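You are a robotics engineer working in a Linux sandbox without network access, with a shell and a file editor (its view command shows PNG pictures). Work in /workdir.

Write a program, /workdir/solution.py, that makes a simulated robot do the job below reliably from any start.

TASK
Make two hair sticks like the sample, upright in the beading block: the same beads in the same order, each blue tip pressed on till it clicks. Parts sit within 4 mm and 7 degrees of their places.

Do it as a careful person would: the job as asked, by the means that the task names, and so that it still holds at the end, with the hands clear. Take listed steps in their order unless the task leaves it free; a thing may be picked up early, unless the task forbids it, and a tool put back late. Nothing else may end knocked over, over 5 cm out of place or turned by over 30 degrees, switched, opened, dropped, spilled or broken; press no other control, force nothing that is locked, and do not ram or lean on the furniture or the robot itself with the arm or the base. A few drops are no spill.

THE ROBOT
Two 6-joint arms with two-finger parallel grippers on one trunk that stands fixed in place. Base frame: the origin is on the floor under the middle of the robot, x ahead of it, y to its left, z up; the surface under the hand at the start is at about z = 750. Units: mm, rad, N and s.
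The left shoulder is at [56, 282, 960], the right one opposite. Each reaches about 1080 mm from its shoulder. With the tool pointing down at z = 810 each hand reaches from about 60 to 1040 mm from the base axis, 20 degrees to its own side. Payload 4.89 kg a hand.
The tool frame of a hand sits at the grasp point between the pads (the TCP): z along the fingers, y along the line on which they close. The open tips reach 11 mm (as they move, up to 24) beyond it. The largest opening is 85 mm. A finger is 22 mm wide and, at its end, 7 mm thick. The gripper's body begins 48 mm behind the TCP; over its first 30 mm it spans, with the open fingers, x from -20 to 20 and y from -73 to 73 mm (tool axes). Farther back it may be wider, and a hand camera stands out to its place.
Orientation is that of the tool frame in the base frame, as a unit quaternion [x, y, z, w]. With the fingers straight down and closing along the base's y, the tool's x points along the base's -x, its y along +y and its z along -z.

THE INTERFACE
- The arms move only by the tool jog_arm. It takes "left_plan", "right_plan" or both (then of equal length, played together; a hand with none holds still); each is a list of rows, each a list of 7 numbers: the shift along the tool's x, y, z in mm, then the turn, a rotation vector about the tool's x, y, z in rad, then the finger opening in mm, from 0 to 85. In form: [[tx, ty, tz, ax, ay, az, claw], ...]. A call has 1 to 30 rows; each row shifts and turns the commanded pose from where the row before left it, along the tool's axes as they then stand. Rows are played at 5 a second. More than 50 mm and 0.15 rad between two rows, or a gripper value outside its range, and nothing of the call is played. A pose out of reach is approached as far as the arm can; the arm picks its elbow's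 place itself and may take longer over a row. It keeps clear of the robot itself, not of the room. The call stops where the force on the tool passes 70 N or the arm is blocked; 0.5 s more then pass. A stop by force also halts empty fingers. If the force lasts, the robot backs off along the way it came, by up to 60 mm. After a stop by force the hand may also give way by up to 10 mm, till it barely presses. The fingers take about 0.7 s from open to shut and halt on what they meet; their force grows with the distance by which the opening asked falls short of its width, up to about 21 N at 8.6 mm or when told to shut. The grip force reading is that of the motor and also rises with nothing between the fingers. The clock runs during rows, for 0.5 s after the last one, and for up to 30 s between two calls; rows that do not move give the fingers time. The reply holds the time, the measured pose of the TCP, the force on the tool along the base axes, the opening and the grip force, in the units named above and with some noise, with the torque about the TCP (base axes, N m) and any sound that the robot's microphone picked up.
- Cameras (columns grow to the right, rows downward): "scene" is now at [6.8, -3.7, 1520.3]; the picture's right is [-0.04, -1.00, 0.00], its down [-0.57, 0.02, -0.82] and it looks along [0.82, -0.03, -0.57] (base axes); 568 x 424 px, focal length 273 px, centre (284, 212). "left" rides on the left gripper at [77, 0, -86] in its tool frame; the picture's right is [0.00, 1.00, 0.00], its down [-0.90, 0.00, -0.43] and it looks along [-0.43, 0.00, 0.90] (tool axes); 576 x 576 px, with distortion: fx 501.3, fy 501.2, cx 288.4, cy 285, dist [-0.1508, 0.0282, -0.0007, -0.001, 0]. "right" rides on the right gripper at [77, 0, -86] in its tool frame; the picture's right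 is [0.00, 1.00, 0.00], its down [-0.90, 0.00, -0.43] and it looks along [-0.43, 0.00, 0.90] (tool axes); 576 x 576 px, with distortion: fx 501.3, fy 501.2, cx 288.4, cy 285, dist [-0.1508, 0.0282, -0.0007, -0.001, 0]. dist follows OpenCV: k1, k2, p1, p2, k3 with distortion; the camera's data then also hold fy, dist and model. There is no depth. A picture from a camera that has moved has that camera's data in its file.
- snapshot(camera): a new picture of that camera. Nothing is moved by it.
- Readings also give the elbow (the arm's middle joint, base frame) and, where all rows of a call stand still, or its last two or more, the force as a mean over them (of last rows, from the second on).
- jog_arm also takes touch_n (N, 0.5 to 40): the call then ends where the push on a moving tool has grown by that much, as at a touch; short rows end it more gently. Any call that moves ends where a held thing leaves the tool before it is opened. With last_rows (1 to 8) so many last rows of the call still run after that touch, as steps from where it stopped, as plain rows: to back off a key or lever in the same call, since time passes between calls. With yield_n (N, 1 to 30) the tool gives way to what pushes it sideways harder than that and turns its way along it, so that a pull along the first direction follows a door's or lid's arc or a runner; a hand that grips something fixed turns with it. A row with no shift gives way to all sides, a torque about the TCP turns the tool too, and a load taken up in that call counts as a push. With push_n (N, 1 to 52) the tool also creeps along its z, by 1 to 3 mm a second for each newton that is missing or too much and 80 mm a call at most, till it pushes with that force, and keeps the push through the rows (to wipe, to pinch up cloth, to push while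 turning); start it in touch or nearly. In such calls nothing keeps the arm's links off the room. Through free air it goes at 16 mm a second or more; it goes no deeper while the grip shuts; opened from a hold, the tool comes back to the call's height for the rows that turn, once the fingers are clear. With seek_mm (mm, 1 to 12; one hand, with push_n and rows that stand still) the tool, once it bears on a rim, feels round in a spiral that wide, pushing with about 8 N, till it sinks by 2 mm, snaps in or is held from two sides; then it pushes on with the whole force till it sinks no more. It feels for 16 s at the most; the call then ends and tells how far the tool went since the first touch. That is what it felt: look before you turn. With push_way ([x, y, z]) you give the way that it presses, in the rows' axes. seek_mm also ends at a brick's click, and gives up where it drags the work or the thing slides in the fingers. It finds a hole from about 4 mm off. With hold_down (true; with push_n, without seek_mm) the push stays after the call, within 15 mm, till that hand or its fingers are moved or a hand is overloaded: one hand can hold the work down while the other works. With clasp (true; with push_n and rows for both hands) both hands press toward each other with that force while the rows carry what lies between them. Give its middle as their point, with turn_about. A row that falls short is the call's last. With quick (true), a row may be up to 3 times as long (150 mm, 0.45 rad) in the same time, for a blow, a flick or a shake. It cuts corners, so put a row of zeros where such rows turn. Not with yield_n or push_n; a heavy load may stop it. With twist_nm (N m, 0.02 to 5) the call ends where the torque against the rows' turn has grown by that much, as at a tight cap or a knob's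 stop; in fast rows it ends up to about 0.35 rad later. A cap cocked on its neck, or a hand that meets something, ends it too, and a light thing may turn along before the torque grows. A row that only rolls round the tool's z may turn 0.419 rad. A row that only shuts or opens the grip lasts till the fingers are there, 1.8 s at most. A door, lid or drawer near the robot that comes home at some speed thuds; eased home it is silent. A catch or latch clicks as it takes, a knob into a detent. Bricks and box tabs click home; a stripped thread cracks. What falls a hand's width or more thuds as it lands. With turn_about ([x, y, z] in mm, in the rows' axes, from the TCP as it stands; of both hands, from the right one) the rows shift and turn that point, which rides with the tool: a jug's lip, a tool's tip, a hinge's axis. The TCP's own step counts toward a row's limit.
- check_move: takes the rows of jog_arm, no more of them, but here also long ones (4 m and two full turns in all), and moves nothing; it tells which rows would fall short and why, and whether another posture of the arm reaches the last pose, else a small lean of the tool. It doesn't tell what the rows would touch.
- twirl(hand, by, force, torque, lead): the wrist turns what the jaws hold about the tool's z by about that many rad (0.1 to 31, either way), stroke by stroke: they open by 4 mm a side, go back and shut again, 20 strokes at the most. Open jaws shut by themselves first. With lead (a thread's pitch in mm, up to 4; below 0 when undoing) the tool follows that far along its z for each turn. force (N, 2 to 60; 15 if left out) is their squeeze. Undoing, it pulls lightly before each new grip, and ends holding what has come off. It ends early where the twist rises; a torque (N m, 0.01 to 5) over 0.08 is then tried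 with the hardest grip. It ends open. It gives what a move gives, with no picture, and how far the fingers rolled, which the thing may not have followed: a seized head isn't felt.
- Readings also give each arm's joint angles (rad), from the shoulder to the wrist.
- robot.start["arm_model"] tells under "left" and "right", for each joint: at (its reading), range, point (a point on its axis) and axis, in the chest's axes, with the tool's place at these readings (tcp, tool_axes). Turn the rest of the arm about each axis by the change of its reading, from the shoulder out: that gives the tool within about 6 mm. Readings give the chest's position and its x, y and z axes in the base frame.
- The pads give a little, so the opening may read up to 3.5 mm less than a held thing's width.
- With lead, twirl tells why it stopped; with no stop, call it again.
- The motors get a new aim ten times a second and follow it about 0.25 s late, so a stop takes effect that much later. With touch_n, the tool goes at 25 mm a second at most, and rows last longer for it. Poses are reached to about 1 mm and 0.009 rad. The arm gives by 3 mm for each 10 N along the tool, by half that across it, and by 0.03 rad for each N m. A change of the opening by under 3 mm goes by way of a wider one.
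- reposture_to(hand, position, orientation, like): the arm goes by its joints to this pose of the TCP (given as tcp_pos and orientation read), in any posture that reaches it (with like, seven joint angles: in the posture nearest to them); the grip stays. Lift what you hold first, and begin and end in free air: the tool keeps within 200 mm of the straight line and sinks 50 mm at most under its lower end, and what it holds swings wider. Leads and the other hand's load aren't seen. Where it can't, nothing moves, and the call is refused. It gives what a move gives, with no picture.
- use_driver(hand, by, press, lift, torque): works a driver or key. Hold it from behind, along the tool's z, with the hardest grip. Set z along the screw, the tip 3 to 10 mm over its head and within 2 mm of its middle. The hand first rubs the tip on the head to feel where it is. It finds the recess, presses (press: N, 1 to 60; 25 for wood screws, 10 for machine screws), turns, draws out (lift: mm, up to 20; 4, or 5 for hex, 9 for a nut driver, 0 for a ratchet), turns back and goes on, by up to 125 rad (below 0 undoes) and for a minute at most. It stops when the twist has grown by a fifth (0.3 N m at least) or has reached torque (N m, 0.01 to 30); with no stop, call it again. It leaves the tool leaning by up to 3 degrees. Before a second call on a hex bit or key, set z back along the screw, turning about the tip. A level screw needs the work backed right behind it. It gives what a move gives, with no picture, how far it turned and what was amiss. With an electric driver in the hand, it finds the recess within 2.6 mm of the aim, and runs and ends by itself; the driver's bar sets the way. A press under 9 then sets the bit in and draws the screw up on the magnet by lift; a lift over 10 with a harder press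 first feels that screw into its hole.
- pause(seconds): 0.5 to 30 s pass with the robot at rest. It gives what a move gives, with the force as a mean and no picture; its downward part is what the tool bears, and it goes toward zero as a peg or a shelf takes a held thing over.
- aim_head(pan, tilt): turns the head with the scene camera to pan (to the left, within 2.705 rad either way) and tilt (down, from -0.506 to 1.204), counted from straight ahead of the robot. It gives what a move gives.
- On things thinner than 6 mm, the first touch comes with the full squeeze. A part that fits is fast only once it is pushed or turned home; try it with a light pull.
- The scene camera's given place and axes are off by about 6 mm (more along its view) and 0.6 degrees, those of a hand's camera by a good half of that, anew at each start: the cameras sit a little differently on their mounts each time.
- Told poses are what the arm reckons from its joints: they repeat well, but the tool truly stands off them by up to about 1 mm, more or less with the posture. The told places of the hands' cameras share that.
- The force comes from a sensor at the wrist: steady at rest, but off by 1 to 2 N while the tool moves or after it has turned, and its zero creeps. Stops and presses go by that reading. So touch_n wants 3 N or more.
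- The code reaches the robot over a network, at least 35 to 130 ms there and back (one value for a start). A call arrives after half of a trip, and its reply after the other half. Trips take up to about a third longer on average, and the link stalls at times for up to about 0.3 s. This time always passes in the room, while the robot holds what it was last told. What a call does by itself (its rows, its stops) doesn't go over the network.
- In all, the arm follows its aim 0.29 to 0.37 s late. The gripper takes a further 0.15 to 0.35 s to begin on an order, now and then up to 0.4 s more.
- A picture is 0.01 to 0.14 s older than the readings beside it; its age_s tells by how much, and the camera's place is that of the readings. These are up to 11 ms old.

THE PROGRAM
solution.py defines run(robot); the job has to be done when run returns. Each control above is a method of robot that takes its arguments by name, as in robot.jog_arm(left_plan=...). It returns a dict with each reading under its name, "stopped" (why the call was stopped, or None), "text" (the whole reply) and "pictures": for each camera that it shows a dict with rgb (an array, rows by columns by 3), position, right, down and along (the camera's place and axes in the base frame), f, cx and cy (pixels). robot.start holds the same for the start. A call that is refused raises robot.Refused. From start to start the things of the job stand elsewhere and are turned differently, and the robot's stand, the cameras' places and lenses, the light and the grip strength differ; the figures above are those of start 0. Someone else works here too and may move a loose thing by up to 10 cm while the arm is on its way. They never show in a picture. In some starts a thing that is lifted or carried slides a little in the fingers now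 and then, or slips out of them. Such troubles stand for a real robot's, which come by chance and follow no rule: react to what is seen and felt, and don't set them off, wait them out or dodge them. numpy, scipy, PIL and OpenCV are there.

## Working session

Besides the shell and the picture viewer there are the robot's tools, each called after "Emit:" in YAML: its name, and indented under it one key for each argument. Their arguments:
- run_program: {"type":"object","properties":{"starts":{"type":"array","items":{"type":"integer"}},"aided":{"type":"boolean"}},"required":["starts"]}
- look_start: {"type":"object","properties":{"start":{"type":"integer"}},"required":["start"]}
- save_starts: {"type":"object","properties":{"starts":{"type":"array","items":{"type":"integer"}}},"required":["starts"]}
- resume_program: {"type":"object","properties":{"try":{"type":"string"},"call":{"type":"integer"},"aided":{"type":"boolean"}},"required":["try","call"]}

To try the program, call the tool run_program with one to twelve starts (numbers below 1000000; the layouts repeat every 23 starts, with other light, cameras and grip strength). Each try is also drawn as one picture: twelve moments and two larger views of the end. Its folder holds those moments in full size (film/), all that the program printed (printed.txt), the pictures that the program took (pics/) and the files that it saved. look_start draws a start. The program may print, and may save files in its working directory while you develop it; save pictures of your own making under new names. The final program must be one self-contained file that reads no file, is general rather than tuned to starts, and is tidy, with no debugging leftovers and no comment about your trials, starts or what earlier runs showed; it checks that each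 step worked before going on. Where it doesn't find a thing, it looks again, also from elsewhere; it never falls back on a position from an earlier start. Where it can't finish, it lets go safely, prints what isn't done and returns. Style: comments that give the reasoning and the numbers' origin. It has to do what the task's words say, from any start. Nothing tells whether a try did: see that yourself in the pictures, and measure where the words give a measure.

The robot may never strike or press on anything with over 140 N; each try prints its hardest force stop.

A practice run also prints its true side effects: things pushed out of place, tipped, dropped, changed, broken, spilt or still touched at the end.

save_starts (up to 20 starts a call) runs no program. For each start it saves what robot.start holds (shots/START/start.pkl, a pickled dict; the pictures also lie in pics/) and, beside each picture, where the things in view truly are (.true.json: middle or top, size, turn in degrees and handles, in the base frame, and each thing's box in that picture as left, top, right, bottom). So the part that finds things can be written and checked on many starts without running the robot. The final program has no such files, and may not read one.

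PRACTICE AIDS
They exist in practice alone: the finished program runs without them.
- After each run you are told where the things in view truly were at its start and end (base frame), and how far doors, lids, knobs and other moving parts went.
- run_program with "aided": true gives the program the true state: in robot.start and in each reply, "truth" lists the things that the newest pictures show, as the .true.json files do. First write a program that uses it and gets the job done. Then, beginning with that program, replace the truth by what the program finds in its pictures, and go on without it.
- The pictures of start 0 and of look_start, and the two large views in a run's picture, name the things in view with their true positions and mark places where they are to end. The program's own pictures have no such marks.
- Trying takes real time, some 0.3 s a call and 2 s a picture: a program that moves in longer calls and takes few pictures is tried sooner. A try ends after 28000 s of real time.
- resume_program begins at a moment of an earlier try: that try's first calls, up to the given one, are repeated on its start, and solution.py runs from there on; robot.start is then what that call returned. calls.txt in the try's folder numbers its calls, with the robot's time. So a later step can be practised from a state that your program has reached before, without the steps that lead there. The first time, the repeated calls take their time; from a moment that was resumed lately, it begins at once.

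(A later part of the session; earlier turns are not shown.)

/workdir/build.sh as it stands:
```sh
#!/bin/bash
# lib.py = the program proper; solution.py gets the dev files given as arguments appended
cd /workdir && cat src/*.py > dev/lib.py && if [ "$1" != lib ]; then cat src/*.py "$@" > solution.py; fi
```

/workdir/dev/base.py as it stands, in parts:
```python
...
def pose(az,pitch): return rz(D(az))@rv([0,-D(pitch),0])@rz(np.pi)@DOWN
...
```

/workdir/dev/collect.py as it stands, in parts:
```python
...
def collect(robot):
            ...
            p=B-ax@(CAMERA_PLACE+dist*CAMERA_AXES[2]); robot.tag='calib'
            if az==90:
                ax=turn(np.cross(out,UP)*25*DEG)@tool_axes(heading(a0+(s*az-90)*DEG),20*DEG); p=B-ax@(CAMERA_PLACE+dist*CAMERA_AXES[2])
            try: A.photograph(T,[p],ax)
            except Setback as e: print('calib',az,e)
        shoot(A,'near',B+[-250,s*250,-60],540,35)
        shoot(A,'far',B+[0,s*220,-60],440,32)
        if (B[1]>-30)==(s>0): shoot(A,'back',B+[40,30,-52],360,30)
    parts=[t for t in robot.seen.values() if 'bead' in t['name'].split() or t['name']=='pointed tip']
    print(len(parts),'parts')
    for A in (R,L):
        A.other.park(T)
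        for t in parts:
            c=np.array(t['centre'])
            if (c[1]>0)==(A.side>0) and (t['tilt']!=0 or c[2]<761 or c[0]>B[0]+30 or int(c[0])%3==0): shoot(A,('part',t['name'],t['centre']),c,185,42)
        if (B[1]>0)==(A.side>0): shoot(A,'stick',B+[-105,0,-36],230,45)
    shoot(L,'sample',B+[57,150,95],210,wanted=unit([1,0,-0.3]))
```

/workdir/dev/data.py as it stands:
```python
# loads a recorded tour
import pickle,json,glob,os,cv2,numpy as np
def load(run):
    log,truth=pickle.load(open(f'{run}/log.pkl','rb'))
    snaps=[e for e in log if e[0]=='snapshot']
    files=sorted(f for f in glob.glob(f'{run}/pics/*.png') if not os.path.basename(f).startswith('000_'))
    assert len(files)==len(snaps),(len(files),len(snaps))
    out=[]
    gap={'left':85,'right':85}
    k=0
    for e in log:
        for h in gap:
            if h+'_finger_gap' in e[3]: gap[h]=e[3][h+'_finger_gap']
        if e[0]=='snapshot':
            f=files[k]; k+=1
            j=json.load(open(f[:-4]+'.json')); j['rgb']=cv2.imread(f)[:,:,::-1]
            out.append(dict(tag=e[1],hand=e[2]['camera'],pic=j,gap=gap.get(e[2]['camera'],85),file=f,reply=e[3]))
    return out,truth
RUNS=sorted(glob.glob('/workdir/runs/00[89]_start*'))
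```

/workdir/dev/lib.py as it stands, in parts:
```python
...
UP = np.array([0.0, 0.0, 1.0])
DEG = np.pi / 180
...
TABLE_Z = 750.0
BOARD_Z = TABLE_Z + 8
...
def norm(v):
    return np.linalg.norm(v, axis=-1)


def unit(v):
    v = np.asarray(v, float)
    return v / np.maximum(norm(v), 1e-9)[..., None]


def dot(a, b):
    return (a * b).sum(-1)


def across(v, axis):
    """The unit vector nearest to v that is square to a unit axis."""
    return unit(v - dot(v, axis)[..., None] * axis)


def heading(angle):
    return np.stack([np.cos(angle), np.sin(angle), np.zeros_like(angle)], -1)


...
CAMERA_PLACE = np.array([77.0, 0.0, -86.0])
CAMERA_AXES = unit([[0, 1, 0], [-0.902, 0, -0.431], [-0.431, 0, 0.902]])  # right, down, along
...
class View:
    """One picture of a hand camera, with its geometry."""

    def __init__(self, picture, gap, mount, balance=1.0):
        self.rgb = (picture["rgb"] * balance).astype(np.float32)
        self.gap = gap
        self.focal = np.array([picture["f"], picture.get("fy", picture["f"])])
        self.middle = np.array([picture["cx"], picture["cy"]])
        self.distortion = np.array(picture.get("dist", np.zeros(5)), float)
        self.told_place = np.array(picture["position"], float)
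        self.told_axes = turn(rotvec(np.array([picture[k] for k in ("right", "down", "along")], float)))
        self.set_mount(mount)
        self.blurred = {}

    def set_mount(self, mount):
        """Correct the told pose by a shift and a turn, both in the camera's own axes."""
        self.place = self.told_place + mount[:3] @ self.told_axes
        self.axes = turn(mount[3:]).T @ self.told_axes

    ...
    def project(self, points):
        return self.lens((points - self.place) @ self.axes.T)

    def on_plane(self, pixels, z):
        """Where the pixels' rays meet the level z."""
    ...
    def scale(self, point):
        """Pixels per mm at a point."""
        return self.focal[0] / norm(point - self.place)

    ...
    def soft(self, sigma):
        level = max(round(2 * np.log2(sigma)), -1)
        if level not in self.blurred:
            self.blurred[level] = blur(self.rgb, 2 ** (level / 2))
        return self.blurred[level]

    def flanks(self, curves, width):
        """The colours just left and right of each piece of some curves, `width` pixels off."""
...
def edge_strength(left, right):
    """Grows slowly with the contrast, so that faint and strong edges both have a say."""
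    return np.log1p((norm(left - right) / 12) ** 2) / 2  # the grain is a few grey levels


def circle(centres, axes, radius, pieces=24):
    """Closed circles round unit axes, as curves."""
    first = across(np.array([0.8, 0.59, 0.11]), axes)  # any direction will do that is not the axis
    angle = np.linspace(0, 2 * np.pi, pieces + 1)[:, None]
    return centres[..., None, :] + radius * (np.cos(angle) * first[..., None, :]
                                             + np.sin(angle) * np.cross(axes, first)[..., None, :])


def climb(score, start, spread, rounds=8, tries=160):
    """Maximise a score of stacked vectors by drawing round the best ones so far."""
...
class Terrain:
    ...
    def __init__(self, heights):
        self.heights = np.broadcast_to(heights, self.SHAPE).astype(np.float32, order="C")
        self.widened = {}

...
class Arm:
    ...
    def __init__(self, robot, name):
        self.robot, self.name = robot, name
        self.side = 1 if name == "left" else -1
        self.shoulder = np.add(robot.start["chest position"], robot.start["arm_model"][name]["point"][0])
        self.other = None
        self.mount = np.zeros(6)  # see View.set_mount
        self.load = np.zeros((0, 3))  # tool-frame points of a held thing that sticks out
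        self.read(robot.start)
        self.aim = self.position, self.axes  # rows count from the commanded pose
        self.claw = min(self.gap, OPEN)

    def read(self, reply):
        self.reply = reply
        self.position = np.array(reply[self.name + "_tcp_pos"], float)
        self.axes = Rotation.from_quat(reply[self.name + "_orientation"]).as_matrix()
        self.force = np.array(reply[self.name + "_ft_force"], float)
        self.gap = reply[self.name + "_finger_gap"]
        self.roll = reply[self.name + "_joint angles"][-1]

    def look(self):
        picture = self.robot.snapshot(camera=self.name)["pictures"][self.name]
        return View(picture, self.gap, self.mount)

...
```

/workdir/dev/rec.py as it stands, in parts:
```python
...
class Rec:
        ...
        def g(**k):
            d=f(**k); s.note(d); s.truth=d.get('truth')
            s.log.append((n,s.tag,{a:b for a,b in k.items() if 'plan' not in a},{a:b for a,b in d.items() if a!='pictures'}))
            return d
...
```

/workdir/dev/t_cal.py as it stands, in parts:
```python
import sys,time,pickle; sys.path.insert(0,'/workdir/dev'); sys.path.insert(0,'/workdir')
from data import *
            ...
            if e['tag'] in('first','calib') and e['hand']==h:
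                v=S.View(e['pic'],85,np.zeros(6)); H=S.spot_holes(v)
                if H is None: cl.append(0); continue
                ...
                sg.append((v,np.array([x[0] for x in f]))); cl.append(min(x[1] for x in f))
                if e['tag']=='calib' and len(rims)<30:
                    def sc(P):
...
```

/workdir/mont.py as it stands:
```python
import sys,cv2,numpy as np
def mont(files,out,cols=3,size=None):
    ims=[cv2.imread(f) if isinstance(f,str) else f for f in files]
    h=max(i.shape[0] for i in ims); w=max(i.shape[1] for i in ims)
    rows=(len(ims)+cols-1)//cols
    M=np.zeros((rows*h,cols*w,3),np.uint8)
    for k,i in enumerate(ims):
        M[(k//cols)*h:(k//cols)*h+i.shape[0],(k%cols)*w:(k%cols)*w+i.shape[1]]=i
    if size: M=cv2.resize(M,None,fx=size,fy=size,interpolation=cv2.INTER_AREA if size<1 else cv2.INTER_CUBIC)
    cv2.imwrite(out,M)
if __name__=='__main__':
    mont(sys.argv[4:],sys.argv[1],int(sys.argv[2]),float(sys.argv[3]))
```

```bash
cd /workdir && python3 - <<'EOF'
p='src/c_view.py'; s=open(p).read()
s=s.replace('''    def __init__(self, picture, gap, mount, balance=1.0):
        self.rgb = (picture["rgb"] * balance).astype(np.float32)
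        self.gap = gap
''','''    def __init__(self, picture, arm):
        self.rgb = (picture["rgb"] * arm.balance).astype(np.float32)
        self.gap = arm.gap
''')
s=s.replace('''        self.told_place = np.array(picture["position"], float)
''','')
s=s.replace('''        self.set_mount(mount)
        self.blurred''','''        # The place is reckoned from the tool's reading, so that what is seen is where the tool finds it.
        self.tool_position, self.tool_axes = arm.position, self.told_axes.T @ CAMERA_AXES
        self.told_place = self.tool_position + self.tool_axes @ CAMERA_PLACE
        self.set_mount(arm.mount)
        self.blurred''')
open(p,'w').write(s)
p='src/g_arm.py'; s=open(p).read()
s=s.replace("return View(picture, self.gap, self.mount)","return View(picture, self)")
s=s.replace('''        self.load =''','''        self.balance = np.ones(3)  # gains that take out the camera's colour cast
        self.load =''')
open(p,'w').write(s)
p='dev/data.py'; s=open(p).read()
s=s.replace("        if e[0]=='snapshot':\n            f=","        if 'left_tcp_pos' in e[3]: last=e[3]\n        if e[0]=='snapshot':\n            f=").replace("reply=e[3])","reply=e[3],last=last,run=run)")
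s+='''
import types
def view(e,cal=True):
    import lib as S
    m,b=np.zeros(6),np.ones(3)
    if cal is True: m,b,_=pickle.load(open('/workdir/dev/mounts.pkl','rb'))[e['run'],e['hand']]
    elif cal: m,b=cal
    return S.View(e['pic'],types.SimpleNamespace(balance=b,mount=m,gap=e['gap'],position=np.array(e['last'][e['hand']+'_tcp_pos'])))
'''
open(p,'w').write(s)
p='dev/t_cal.py'; s=open(p).read()
s=s.replace("v=S.View(e['pic'],85,np.zeros(6))","v=view(e,False)").replace("len(rims)<30","len(rims)<1")
open(p,'w').write(s)
EOF
./build.sh lib && python3 dev/t_cal.py | cut -c1-10,36-140
python3 - <<'EOF'
import sys; sys.path.insert(0,'/workdir/dev'); sys.path.insert(0,'/workdir')
from data import *
from mont import mont
import lib as S
ims=[]
for r in RUNS:
    s,t=load(r); n={}
    for e in s:
        if e['tag'][0]=='part':
            tr=[x for x in t if x['centre']==e['tag'][2]][0]
            if tr['tilt'] in(0,180): continue
            n[str(e['tag'])]=n.get(str(e['tag']),0)+1
            if n[str(e['tag'])]!=2: continue
            v=view(e); u=v.project(np.array(e['tag'][2]))
            c=cv2.getRectSubPix(np.ascontiguousarray(e['pic']['rgb'][:,:,::-1]),(76,76),(float(u[0]),float(u[1])))
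            c=cv2.resize(c,None,fx=3.5,fy=3.5,interpolation=cv2.INTER_CUBIC)
            cv2.putText(c,r.split('start')[1]+' t%d y%s'%(tr['tilt'],tr['yaw']),(2,12),0,0.4,(0,255,255))
            ims.append(c)
mont(ims,'/tmp/m.png',6)
EOF
```

```text
_start1 l ] [0.3  1.78 5.09] [-0.38  0.02 -0.02] [-0.48 -0.08  0.26 -0.75 -0.08] 0.03 1.9
_start1 r ] [-0.22 -0.06 -6.34] [0.16 0.09 0.01] [ 0.13 -0.59  0.27  0.29 -0.6 ] 0.03 1.7
start10 l ] [ 1.45 -0.8  -1.95] [-0.13  0.27  0.07] [ 0.56 -0.08  0.1  -0.07 -0.08] 0.02 1.9
start10 r 2  0.17 4.21] [-0.08  0.04 -0.04] [ 0.84 -1.12 -0.49  0.98 -1.12] 0.04 2.0
_start7 l ] [-0.3  -0.59  7.83] [-0.15 -0.12  0.09] [ 0.76 -0.3  -0.16  0.71 -0.3 ] 0.05 2.3
_start7 r 2.77 -0.43] [-0.08  0.02 -0.01] [-0.02 -0.68 -0.06  0.49 -0.68] 0.01 1.2
start11 l ] [3.69 3.53 0.18] [-0.27  0.26  0.03] [-0.05 -1.02 -0.51 -0.07 -1.02] 0.06 2.1
start11 r ] [ 0.13 -2.25  6.23] [ 0.18 -0.03 -0.04] [-0.84 -0.34  0.19 -0.66 -0.33] 0.02 1.6
start12 l ] [4.62 2.51 6.24] [-0.04  0.11  0.06] [ 0.1   0.24 -0.17  0.19  0.24] 0.06 1.9
start12 r ] [-3.11  0.89 11.52] [-0.01 -0.06 -0.12] [-1.06  0.17 -1.3  -0.79  0.17] 0.09 2.0
start13 l ] [ 1.87 -1.13  1.91] [ 0.22 -0.03  0.11] [ 0.77 -0.3   0.39  0.51 -0.3 ] 0.04 2.2
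start13 r ] [-0.52  2.4  -1.49] [-0.03 -0.19  0.42] [-0.1  -0.81  0.47  0.01 -0.81] 0.06 1.9
start14 l ] [ 0.93 -0.54 -0.83] [-0.01  0.35 -0.06] [-0.91 -0.95  0.08 -1.02 -0.95] 0.06 1.7
start14 r ] [-0.4  -2.43 -6.49] [ 0.15  0.15 -0.01] [-0.08 -0.    0.1  -0.42 -0.  ] 0.05 1.6
start18 l ] [-3.08  4.55 10.39] [-0.13 -0.11  0.26] [ 0.34 -0.29  0.05  0.58 -0.29] 0.06 2.2
start18 r ] [2.14 3.51 5.25] [ 0.28  0.16 -0.04] [-0.76 -0.04 -0.13 -0.33 -0.04] 0.07 2.0
start19 l ] [ 2.15  2.15 -2.94] [-0.15  0.4  -0.1 ] [ 0.42 -0.24 -0.05  0.13 -0.24] 0.04 1.7
start19 r ] [-1.09 -3.13  9.19] [0.15 0.15 0.09] [-0.15 -0.77  0.12  0.52 -0.77] 0.04 1.8
start21 l ] [ 0.23 -2.28  1.66] [ 0.13 -0.01 -0.12] [-0.2   0.03 -0.08 -0.13  0.03] 0.05 3.2
start21 r ] [ 2.88  0.38 -0.67] [ 0.01  0.33 -0.06] [-0.23 -0.36  0.61 -0.28 -0.36] 0.03 2.9
_start9 l ] [ 0.71  4.24 -1.05] [-0.04  0.02 -0.03] [1.4  0.28 0.68 0.97 0.27] 0.06 3.2
_start9 r ] [ 4.72 -3.24 -2.23] [ 0.16 -0.02  0.01] [-0.03 -0.43 -0.83  0.11 -0.43] 0.05 2.9
[7.27 4.52
```

View /tmp/m.png

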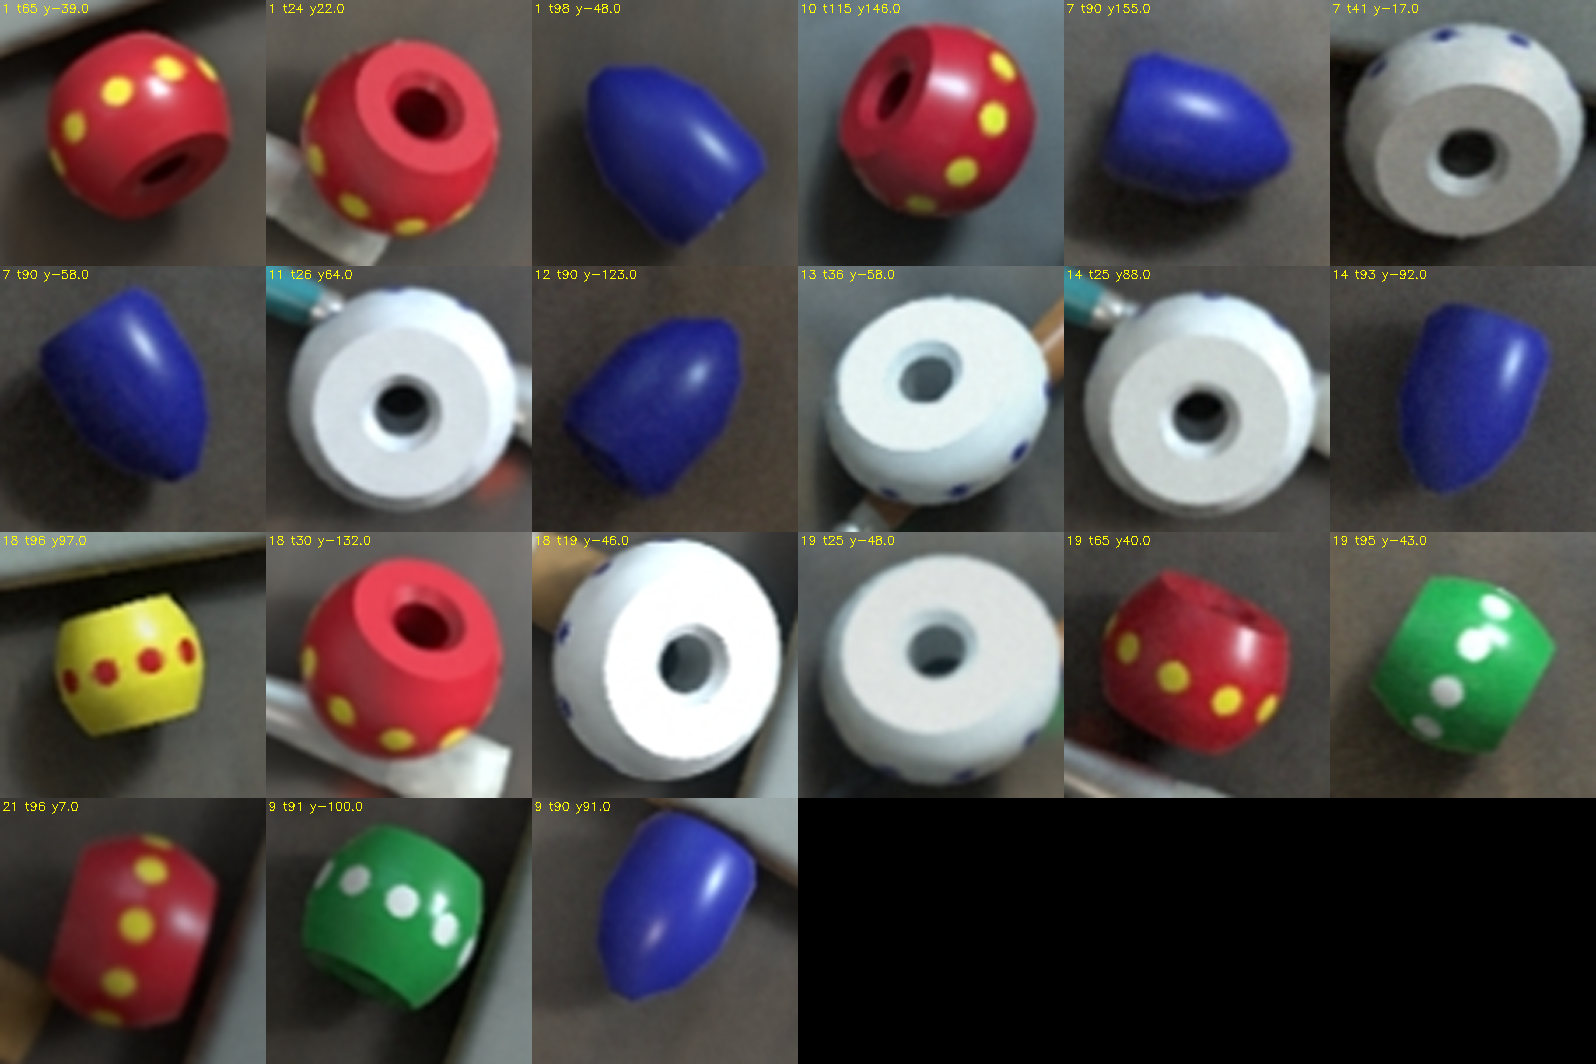

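```bash
cd /workdir && cat > src/e_parts.py <<'EOF'
# ---------------------------------------------------------------------------
# Beads and tips
# ---------------------------------------------------------------------------
@dataclass(eq=False)
class Kind:
    """A kind of part: a convex body of revolution in one colour."""
    name: str
    colour: np.ndarray
    profile: np.ndarray  # (height above the centre, radius)
    rims: list  # circles that show as edges: (height, radius, the end they face or 0, weight)

    @property
    def radius(self):
        return self.profile[:, 1].max()

    @property
    def length(self):
        return np.ptp(self.profile[:, 0])

    def extent(self, axes, directions):
        """How far the body reaches from its centre in some directions."""
        along = dot(directions, axes)
        sideways = np.sqrt(np.maximum(dot(directions, directions) - along ** 2, 0))
        return (np.stack([along, sideways], -1) @ self.profile.T).max(-1)

    def likeness(self, rgb):
        """From 0 to 1: how much colours look like this kind's, in light or in shade."""
        grey = rgb.mean(-1, keepdims=True)
        tint, wanted = (rgb - grey) / (grey + 6), self.colour / self.colour.mean() - 1
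        if norm(wanted) < 0.1:  # white has only its brightness to go by
            return np.clip(1.6 - 5 * norm(tint), 0, 1) * grey[..., 0] / 255
        amount = tint @ unit(wanted)
        astray = np.sqrt(np.maximum(dot(tint, tint) - amount ** 2, 0))
        return np.clip(1.3 * (amount - 1.5 * astray) / norm(wanted), 0, 1)


def bead(name, colour, width, length, face):
    """A bead is a ball cut to two flat faces, with a countersunk bore and dots round its waist."""
    level = np.linspace(-1, 1, 9)
    radius = width / 2 * np.sqrt(1 - (1 - (face / width) ** 2) * level ** 2)
    rims = [(end * height, size, end * facing, weight) for end in (1, -1)
            for height, size, facing, weight in ((length / 2, face / 2, 1, 0.4), (length / 2, 4.2, 1, 0.2),
                                                 (length / 2 - 1.2, 3.0, 1, 0.3), (1.3, width / 2, 0, 1.0))]
    return Kind(name, np.array(colour), np.c_[level * length / 2, radius], rims)


BEADS = [bead("red bead", (190, 32, 45), 20, 14, 14), bead("white bead", (220, 220, 220), 24, 10, 18),
         bead("green bead", (35, 150, 62), 18, 15, 12.5), bead("yellow bead", (205, 195, 40), 15, 12, 11)]
TIP = Kind("blue tip", np.array([38, 42, 160]),
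           np.array([(-9.5, 5.6), (-6.5, 6.8), (-3, 7), (1.5, 6.5), (6, 4.2), (9.5, 1.2)]),
           [(-9.5, 5.6, -1, 0.4), (-9.5, 3.6, -1, 0.4), (9.5, 1.2, 1, 0.1)])
KINDS = BEADS + [TIP]


@dataclass(eq=False)
class Part:
    """A thing's pose. The axis runs toward the end that is to be on top; a bead's runs either way."""
    kind: Kind
    centre: np.ndarray
    axis: np.ndarray
    clarity: float = 0.0  # how well the model fitted the pictures

    @property
    def bottom(self):
        return self.centre[2] - self.kind.extent(self.axis, -UP)

    @property
    def top(self):
        return self.centre[2] + self.kind.extent(self.axis, UP)


def outline(kind, view, centres, axes):
    """A part's silhouette for a stack of poses, as closed curves with the part on their left."""
    distance = norm(centres - view.place)
    sight = (centres - view.place) / distance[:, None]
    lengthwise = across(axes + 1e-6, sight)
    plane = np.stack([lengthwise, np.cross(lengthwise, sight)], 1)
    normals, rays = (heading(np.linspace(0, 2 * np.pi, count))[:, :2] for count in (33, 37))
    # The tangent planes pass through the camera, so they lean toward it.
    tangents = kind.extent(axes[:, None], normals @ plane - (sight * kind.radius / distance[:, None])[:, None])
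    reach = (tangents[:, None] / np.maximum(rays @ normals.T, 1e-3)).min(-1)
    return centres[:, None] + reach[..., None] * (rays @ plane)


def match(kind, views, centres, axes, width):
    """How well poses of a part explain the pictures, seen `width` mm to each side of its edges."""
    total = 0
    for view in views:
        pixels = max(width * view.scale(centres[0]), 0.8)
        inside, outside, shown = view.flanks(outline(kind, view, centres, axes), pixels)
        fits = edge_strength(inside, outside) + 2 * (kind.likeness(inside) - kind.likeness(outside))
        total += (fits * shown).sum(-1) / (shown.sum(-1) + 1)
        toward = unit(view.place - centres)
        for height, radius, end, weight in kind.rims:
            facing = end * dot(axes, toward)[:, None]
            if end and facing.max() <= 0:
                continue
            rim = circle(centres + height * axes, axes, radius, 16 if end else 48)
            if not end:
                facing = dot(unit(rim[:, 1:] + rim[:, :-1] - 2 * centres[:, None]), toward[:, None]) - 0.3
            inside, outside, shown = view.flanks(rim, pixels)
            total += weight * (np.clip(2 * facing, 0, 1) * shown * (edge_strength(inside, outside) - 0.3)).mean(-1)
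    return total / len(views)


def refine(part, views, width, shift, swing, rounds=6):
    """Improve a pose that may be off by about `shift` mm and `swing` rad."""
    first = across(np.array([0.8, 0.59, 0.11]), part.axis)
    sideways = np.array([first, np.cross(part.axis, first)])

    def score(trials):
        return match(part.kind, views, trials[:, :3], unit(part.axis + trials[:, 3:] @ sideways), width)

    best, clarity = climb(score, [*part.centre, 0, 0], [*np.broadcast_to(shift, 3), swing, swing], rounds, 100)
    return Part(part.kind, best[:3], unit(part.axis + best[3:] @ sideways), clarity)


def fit_part(kind, views, near):
    """The pose of a part that lies within a few mm of a place, however it is turned."""
    rank = np.arange(300) + 0.5  # directions spread evenly along a spiral; a bead needs only the upper half
    rise = 1 - rank / (150 if kind is TIP else 300)
    axes = heading(2.4 * rank) * np.sqrt(1 - rise ** 2)[:, None] + rise[:, None] * UP
    scores = match(kind, views, np.tile(near, (len(axes), 1)), axes, 1.0)
    fits = []
    for _ in range(3):
        axis = axes[np.argmax(scores)]
        scores[(axes @ axis if kind is TIP else abs(axes @ axis)) > np.cos(35 * DEG)] = -np.inf
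        rough = refine(Part(kind, near, axis), views, 0.9, (0.8, 0.8, 1.5), 0.2, 4)
        fits.append(refine(rough, views, 0.4, 0.25, 0.06, 3))
    return refine(max(fits, key=lambda fit: fit.clarity), views, 0.35, 0.15, 0.03)


def blobs(kind, view, z):
    """Pixels of compact patches that have a kind's colour and, at the level z, its size."""
    likeness = kind.likeness(view.soft(1)) * view.unhidden
    found = []
    for threshold in np.arange(0.3, 0.96, 0.06):
        for contour in cv2.findContours((likeness > threshold).astype(np.uint8), cv2.RETR_LIST,
                                        cv2.CHAIN_APPROX_SIMPLE)[0]:
            if cv2.contourArea(contour, oriented=True) > -40:  # specks, and the edges of holes
                continue
            hull = cv2.convexHull(contour)
            moments = cv2.moments(hull)
            pixel = np.array([moments["m10"], moments["m01"]]) / moments["m00"]
            radius = kind.radius * view.scale(view.on_plane(pixel, z))
            size = moments["m00"] / (np.pi * radius ** 2)
            if 0.5 < size < 1.9 and cv2.minEnclosingCircle(hull)[1] < 1.75 * radius:
                found.append((abs(size - 1.05), pixel, radius))
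    kept = []
    for _, pixel, radius in sorted(found, key=lambda blob: blob[0]):
        if all(norm(pixel - other) > radius for other in kept):
            kept.append(pixel)
    return kept


def triangulate(views, pixels):
    """The point nearest to the rays of a pixel in each view."""
    rays = [unit(view.on_plane(pixel, 0) - view.place) for view, pixel in zip(views, pixels)]
    squares = [np.eye(3) - np.outer(ray, ray) for ray in rays]
    return np.linalg.solve(sum(squares), sum(square @ view.place for square, view in zip(squares, views)))


def sightings(kind, views, low=TABLE_Z - 4, high=BOARD_Z + 24):
    """Places between two levels where patches of a kind's colour line up in two pictures or more."""
    middle = (low + high) / 2
    seen = [(view, pixel) for view in views for pixel in blobs(kind, view, middle)]
    found = []
    for (view_a, a), (view_b, b) in itertools.combinations(seen, 2):
        if view_a is not view_b and norm(view_a.on_plane(a, middle) - view_b.on_plane(b, middle)) < high - low:
            place = triangulate([view_a, view_b], [a, b])
            agree = [(view, pixel) for view, pixel in seen if norm(view.project(place) - pixel) < 2.5 * view.scale(place)]
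            if len(agree) > 1:
                found.append((len(agree), triangulate(*zip(*agree))))
    kept = []
    for _, place in sorted(found, key=lambda sighting: -sighting[0]):
        if low < place[2] < high and all(norm((place - other)[:2]) > kind.radius for other in kept):
            kept.append(place)
    return kept


EOF
./build.sh lib; cat > dev/t_fit.py <<'EOF'
import sys,time,pickle; sys.path.insert(0,'/workdir/dev'); sys.path.insert(0,'/workdir')
from data import *
from mont import mont
import lib as S
np.set_printoptions(precision=2,suppress=True,linewidth=150)
K=dict(zip(['barrel bead','disc bead','round bead','small bead','pointed tip'],S.KINDS))
def draw(v,p,size=76,z=2.4,txt=''):
    u=v.project(p.centre); c=cv2.getRectSubPix(np.ascontiguousarray(np.clip(v.rgb[:,:,::-1],0,255).astype(np.uint8)),(size,size),(float(u[0]),float(u[1])))
    c=cv2.resize(c,None,fx=z,fy=z,interpolation=cv2.INTER_CUBIC)
    cs=[S.outline(p.kind,v,p.centre[None],p.axis[None])[0]]+[S.circle(p.centre+h*p.axis,p.axis,r,16) for h,r,e,w in p.kind.rims if e*p.axis@(v.place-p.centre)>0]
    for q in np.concatenate(cs):
        x=(v.project(q)-u+size/2)*z-.5; cv2.circle(c,tuple(np.round(x*8).astype(int)),5,(255,0,255),-1,cv2.LINE_AA,3)
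    cv2.putText(c,txt,(2,12),0,0.4,(0,255,255)); return c
def cases():
    for r in RUNS:
        s,t=load(r); g={}
        for e in s:
            if e['tag'][0]=='part': g.setdefault(str(e['tag']),[]).append(e)
        for es in g.values():
            if len(es)==3: yield r,[x for x in t if x['centre']==es[0]['tag'][2]][0],[view(e) for e in es]
if __name__=='__main__':
    ims=[]; out=[]
    for r,tr,vs in cases():
        k=K[tr['name']]; c=np.array(tr['centre']); t0=time.time()
        ss=[p for p in S.sightings(k,vs) if S.norm(p-c)<15]; t1=time.time()
        if not ss: print(r[-7:],tr['name'],c,'NOT SIGHTED'); ss=[c+1]
        p=S.fit_part(k,vs,ss[0]); tilt=np.degrees(np.arccos(p.axis[2])); tt=tr['tilt']
        if k is not S.TIP: tilt=min(tilt,180-tilt); tt=min(tt,180-tt)
        out.append((p.centre,p.axis))
        print(r[-7:],tr['name'][:6],ss[0]-c,p.centre-c,tt,round(tilt-tt,1),round(p.clarity,2),round(p.bottom,1),'t',round(t1-t0,1),round(time.time()-t1,1))
        if tt or abs(tilt-tt)>3: ims.append(draw(vs[1],p,txt=r[-2:]+' %.0f %.0f'%(tt,tilt)))
    mont(ims,'/tmp/m.png',8); pickle.dump(out,open('/tmp/fits.pkl','wb'))
EOF
python3 dev/t_fit.py
```

```text
_start1 barrel [ 0.7  -0.57  0.83] [ 0.28 -0.55  0.68] 65 -0.4 2.78 749.7 t 0.1 0.6
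_start1 round  [ 0.22 -0.57  1.69] [-0.07 -0.33  0.74] 0 1.3 2.37 758.1 t 0.1 0.6
_start1 pointe [ 0.23 -0.01 -1.82] [ 0.02  0.09 -0.15] 0 2.2 2.04 750.1 t 0.1 0.3
_start1 barrel [-0.62 -0.4   1.68] [-0.78 -0.37  1.37] 24 -1.7 2.85 751.2 t 0.1 0.6
_start1 disc b [ 0.56 -0.81  3.2 ] [-0.66  0.25  1.16] 0 1.6 3.23 758.9 t 0.1 0.6
_start1 pointe [-1.5  -0.64  0.45] [-0.85  0.49  0.63] 98 -1.1 2.14 751.0 t 0.1 0.3
_start1 small  [-0.51  0.23  0.72] [-0.53  0.16  0.38] 0 1.4 3.12 758.2 t 0.1 0.6
start10 barrel [ 0.91 -1.18 -0.12] [ 0.91 -0.95  0.02] 65 -0.3 3.08 749.1 t 0.1 0.6
start10 disc b [ 1.34 -2.13  1.95] [ 0.59 -0.96 -0.45] 0 1.2 3.0 757.4 t 0.1 0.6
start10 small  [ 0.65 -1.11  0.44] [ 0.56 -1.07  0.06] 0 0.3 3.51 758.0 t 0.1 0.6
start10 barrel [ 0.66 -0.36  1.13] [ 0.78 -0.37  0.45] 0 4.3 2.51 749.9 t 0.1 0.6
start10 small  [0.24 0.28 1.03] [0.34 0.08 0.48] 0 2.7 3.33 758.2 t 0.1 0.6
start10 pointe [ 0.58 -0.34 -0.02] [ 0.56  0.12 -4.28] 0 175.9 1.74 753.2 t 0.1 0.3
start10 pointe [ 0.42 -0.35 -0.62] [-0.02  0.42 -5.07] 0 171.7 1.57 752.4 t 0.1 0.3
_start7 small  [-0.07 -0.49  0.35] [-0.08 -0.48  0.06] 0 57.7 3.21 748.2 t 0.1 0.6
_start7 pointe [0.87 0.3  1.36] [-0.23 -1.09  1.28] 90 24.0 1.75 751.7 t 0.1 0.4
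_start7 disc b [ 0.79 -0.81  1.79] [ 0.01 -0.17 -0.16] 41 -0.5 4.08 750.2 t 0.1 0.7
_start7 small  [ 0.7  -0.35  0.84] [ 0.63 -0.31  0.28] 0 57.8 3.32 748.4 t 0.1 0.7
_start7 pointe [ 1.7  -0.12  0.85] [ 0.21 -0.61  1.02] 90 0.6 1.97 751.1 t 0.1 0.3
_start7 barrel [ 0.6  -0.33  0.33] [ 0.36 -0.04 -0.33] 0 0.6 2.36 757.6 t 0.1 0.7
_start7 round  [ 0.59 -0.21  1.5 ] [0.33 0.14 0.63] 0 1.1 2.08 758.0 t 0.1 0.7
start11 disc b [ 1.39 -4.57  6.03] [ 0.07 -0.48  0.11] 26 -0.7 3.9 749.7 t 0.1 0.7
start12 small  [-0.98  0.22  0.31] [-0.91  0.18  0.02] 0 0.4 3.45 758.0 t 0.1 0.7
start12 small  [0.35 0.36 0.89] [0.17 0.26 0.54] 0 0.3 3.13 758.5 t 0.1 0.7
start12 pointe [-0.43  0.55  0.73] [ 0.55 -0.19  0.19] 90 -3.4 2.07 750.0 t 0.1 0.3
start12 barrel [0.18 0.11 0.81] [-0.06  0.42  0.07] 0 0.6 2.09 758.0 t 0.1 0.6
start12 round  [0.32 0.08 1.85] [-0.02  0.38  0.68] 0 1.5 1.73 758.0 t 0.1 0.6
start13 disc b [-0.09 -0.64  3.44] [-0.35 -0.27  0.88] 36 -1.2 4.06 750.6 t 0.1 0.6
start13 round  [-0.08 -0.78  2.53] [-0.4  -0.49  1.31] 0 1.7 2.26 758.6 t 0.1 0.8
start13 small  [-0.33 -0.98  0.5 ] [-0.33 -0.73  0.46] 0 1.6 3.75 758.3 t 0.1 0.6
start13 round  [ 0.61 -0.18  1.84] [0.63 0.05 0.81] 0 3.3 2.41 758.0 t 0.1 0.6
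start14 pointe [ 0.01 -0.16  0.03] [-0.14 -0.03 -4.26] 0 179.4 1.77 753.2 t 0.1 0.3
start14 disc b [ 0.26 -3.56  8.75] [-0.94 -0.38  1.47] 25 -0.1 3.88 751.2 t 0.1 0.6
start14 round  [-0.75 -1.41  2.09] [-0.98 -0.96  0.95] 0 1.1 2.07 758.3 t 0.1 0.6
start14 small  [-1.06 -0.69  0.41] [-1.05 -0.74  0.04] 0 0.6 3.32 758.0 t 0.1 0.6
start14 disc b [ 0.2  -1.34  2.88] [-0.74 -0.85  0.95] 0 2.5 3.4 758.6 t 0.1 0.6
start14 pointe [ 1.03 -0.66 -0.87] [-1.2  -0.43  0.46] 93 19.8 1.76 750.9 t 0.1 0.3
start18 barrel [-0.25 -0.14  1.37] [-0.51  0.12  0.45] 0 0.2 2.66 758.4 t 0.1 0.6
start18 disc b [ 0.42 -0.55  3.66] [-0.49  0.25  0.74] 0 1.3 3.43 758.5 t 0.1 0.6
start18 round  [0.05 0.13 1.64] [-0.03 -0.    1.01] 0 4.8 2.82 750.0 t 0.1 0.6
start18 small  [0.67 0.6  0.16] [0.06 0.6  0.19] 84 -37.5 3.02 749.1 t 0.1 0.6
start18 pointe [-0.07 -0.07 -0.06] [-0.15  0.05 -4.31] 0 179.2 1.98 753.2 t 0.1 0.3
start18 barrel [0.69 0.12 1.58] [0.56 0.15 0.8 ] 30 -1.7 3.26 751.3 t 0.1 0.6
start18 disc b [0.92 0.05 0.98] [ 0.54 -0.07  0.56] 19 1.3 4.29 750.7 t 0.1 0.6
start18 round  [ 0.43 -0.05  2.12] [0.54 0.01 1.07] 0 2.3 2.25 758.3 t 0.1 0.7
start19 disc b [ 0.02 -0.96  3.05] [-0.21 -0.38  0.85] 25 0.8 3.54 750.4 t 0.1 0.6
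start19 small  [ 0.32 -0.43  1.03] [ 0.32 -0.43  0.82] 0 1.6 3.33 758.7 t 0.1 0.7
start19 pointe [ 0.48 -0.93  0.03] [ 0.07 -0.74 -4.36] 0 178.2 1.83 753.1 t 0.1 0.4
start19 barrel [-0.04  0.24 -0.7 ] [ 0.4   0.08 -0.59] 65 -1.3 2.73 748.5 t 0.1 1.4
start19 round  [ 0.12 -0.21  0.02] [-0.07 -0.15 -0.27] 85 -0.7 2.94 748.7 t 0.1 1.4
start19 small  [-0.1  -0.12  0.06] [-0.06 -0.21 -0.19] 0 1.7 3.53 757.6 t 0.1 1.5
start19 disc b [ 1.36 -1.25  1.71] [ 0.25  0.08 -1.32] 0 6.3 2.79 755.7 t 0.2 1.3
start21 barrel [-0.09 -0.26  0.88] [-0.15 -0.08  0.77] 0 1.4 2.26 750.6 t 0.1 1.3
start21 disc b [ 0.05 -0.04  2.  ] [-0.22  0.16  0.64] 0 2.2 3.45 750.3 t 0.1 0.7
start21 pointe [ 0.06 -0.73  0.3 ] [-0.07 -0.43  1.9 ] 0 3.0 1.71 759.1 t 0.1 0.5
start21 barrel [-0.62  0.05  1.65] [-0.61 -0.    1.25] 84 -3.6 2.07 750.3 t 0.1 1.3
start21 round  [-0.21 -0.06  1.97] [ 0.07 -0.    0.71] 0 3.3 2.01 757.9 t 0.1 1.2
start21 small  [-0.28  0.44  0.84] [-0.07  0.19  0.4 ] 0 1.2 2.89 758.3 t 0.1 1.2
_start9 small  [-0.02 -0.27  0.09] [ 0.01 -0.29 -0.27] 0 0.3 3.19 757.7 t 0.1 1.2
_start9 disc b [ 0.49 -1.37  2.17] [-0.03 -0.36 -0.32] 0 3.0 3.1 757.2 t 0.2 1.2
_start9 round  [ 0.25 -0.22  1.24] [ 0.31 -0.16  0.25] 0 4.9 2.29 749.2 t 0.1 1.2
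_start9 small  [ 0.17 -0.05 -0.97] [ 0.28 -0.17 -1.32] 0 59.0 3.4 746.8 t 0.1 1.3
_start9 barrel [1.08 0.47 0.9 ] [0.75 0.47 0.86] 0 2.7 2.46 750.5 t 0.1 1.2
_start9 round  [0.66 0.46 1.9 ] [0.71 0.71 1.46] 89 -0.3 2.73 750.5 t 0.1 1.4
_start9 barrel [1.49 0.47 1.52] [1.15 0.9  0.78] 0 1.0 2.35 758.7 t 0.1 1.3
_start9 pointe [ 2.63  0.68 -0.73] [ 1.1   0.65 -0.02] 90 29.2 2.01 750.4 t 0.1 0.7
```

View /tmp/m.png

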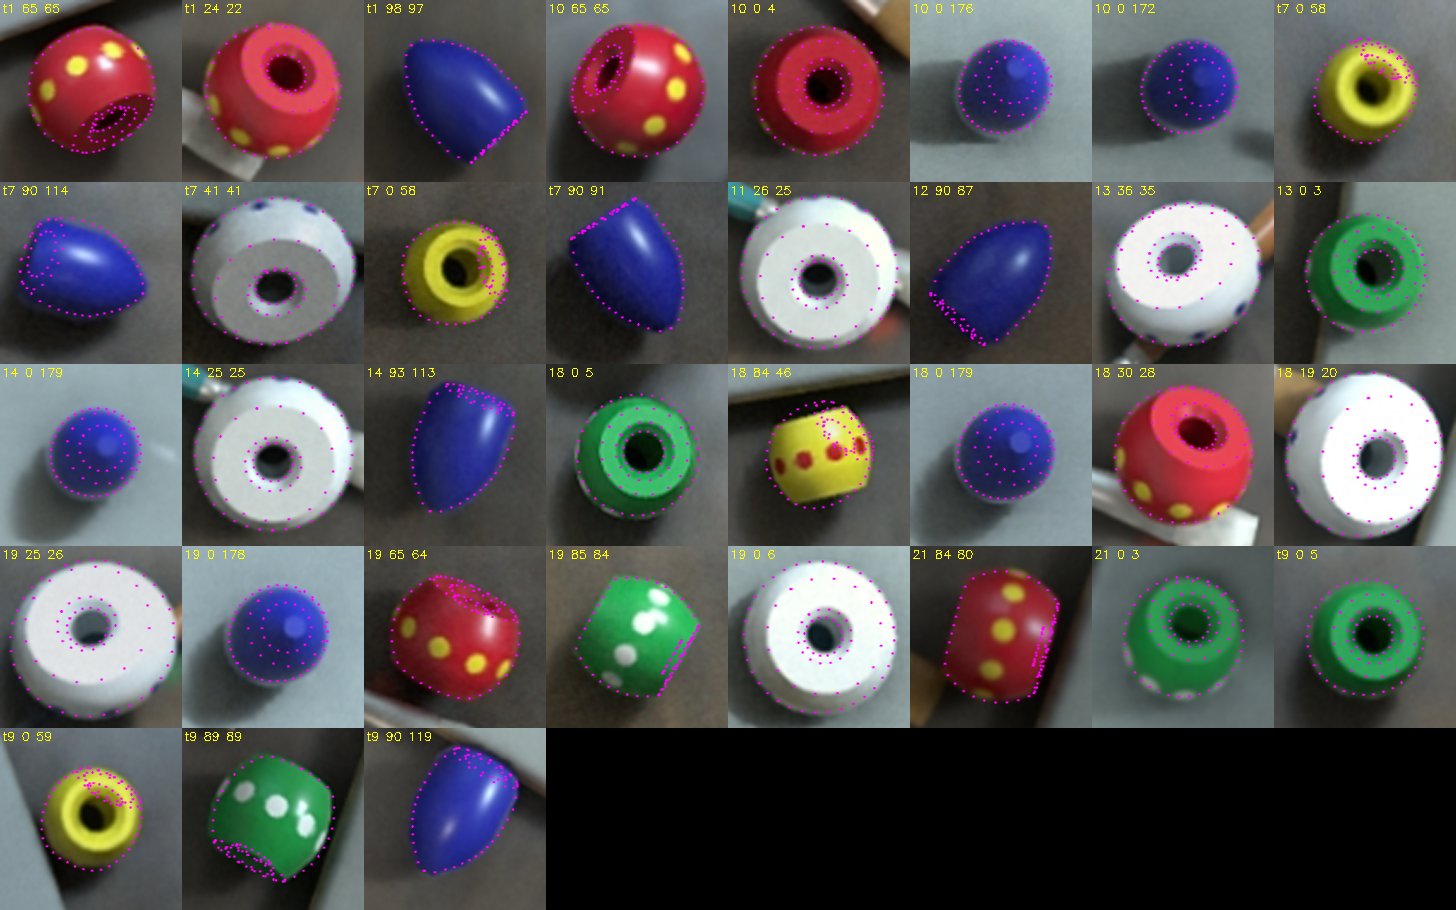

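```bash
cd /workdir && cat > dev/t_shape.py <<'EOF'
from t_fit import *
from scipy.optimize import minimize
fits=pickle.load(open('/tmp/fits.pkl','rb')); C=list(cases())
def outl(kind,vs,c,a):
    t=0
    for v in vs:
        i,o,sh=v.flanks(S.outline(kind,v,c,a),0.9); t=t+(np.log(S.norm(i-o)+8)).mean(-1)
    return t/len(vs)
def rim(vs,c,a,h,r):
    t=0
    for v in vs:
        f=np.clip(2*S.dot(a,S.unit(v.place-c))-.6,0,1)
        i,o,sh=v.flanks(S.circle(c+h*a,a,r,32),0.9); t=t+f*(np.log(S.norm(i-o)+8)-2).mean(-1)
    return t/len(vs)
for name,k in K.items():
    data=[]
    for (r,tr,vs),(c,a) in zip(C,fits):
        if tr['name']!=name: continue
        tt=tr['tilt']
        if k is not S.TIP:
            tt=min(tt,180-tt); a=a*np.sign(a[2])
        if tt==0 and k is S.TIP: c=np.array(tr['centre'])
        data.append([vs,c,np.arctan2(a[1],a[0]),tt*S.DEG])
    ax=lambda az,tt:S.heading(az)*np.sin(tt)+S.UP*np.cos(tt)
    if k is S.TIP:
        hs=np.array([-1,-.68,-.3,.1,.4,.7,1]); P=np.array([9.5,5.6,6.8,7,6.6,5.5,3.8,1.2])
        mk=lambda P:S.Kind('',k.colour,np.c_[hs*P[0],P[1:]],[])
    else:
        hs=np.array([-1,-.66,-.33,0,.33,.66,1]); P=np.r_[k.length/2,np.interp([1,.66,.33,0],np.linspace(-1,1,9),k.profile[:,1])]
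        mk=lambda P:S.Kind('',k.colour,np.c_[hs*P[0],np.r_[P[1:],P[3:0:-1]]],[])
    for it in range(3):
        kk=mk(P)
        for d in data:
            b,_=S.climb(lambda T:outl(kk,d[0],T[:,:3],ax(T[:,3],d[3])),[*d[1],d[2]],[.4,.4,.6,.15],7,80); d[1],d[2]=b[:3],b[3]
        P,_=S.climb(lambda T:np.array([sum(outl(mk(p),d[0],d[1][None],ax(d[2],d[3])[None])[0] for d in data) for p in T]),P,[0.15 if k is S.TIP or name!='disc bead' else 0]+[.15]*(len(P)-1),4,50)
    print(name,P,flush=True)
    if k is not S.TIP:
        for h,r in((k.length/2,P[1]),(k.length/2,4.2),(k.length/2-1.2,3.0)):
            Q,_=S.climb(lambda T:sum(rim(d[0],d[1][None],ax(d[2],d[3])[None],T[:,:1],T[:,1,None,None]) for d in data),[h,r],[.4,.2],6,50); print('  rim',Q)
EOF
cd dev && time python3 t_shape.py
```

```text
barrel bead [ 6.98  7.47  8.62  9.73 10.02]
  rim [7.23 7.48]
  rim [7.32 4.07]
  rim [5.9  2.84]
disc bead [ 5.    9.11 10.83 11.72 12.08]
  rim [5.37 9.27]
  rim [4.78 2.61]
  rim [3.79 2.85]
round bead [7.5  6.59 7.94 8.58 8.9 ]
  rim [8.46 6.83]
  rim [7.01 2.68]
  rim [6.18 2.83]
small bead [6.13 5.33 6.46 6.97 7.58]
  rim [6.8  5.74]
  rim [6.03 2.68]
  rim [4.76 2.83]
pointed tip [9.65 5.71 6.52 6.91 6.56 5.73 4.14 1.12]
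real	1m13.612s
user	1m11.608s
sys	0m2.159s
```

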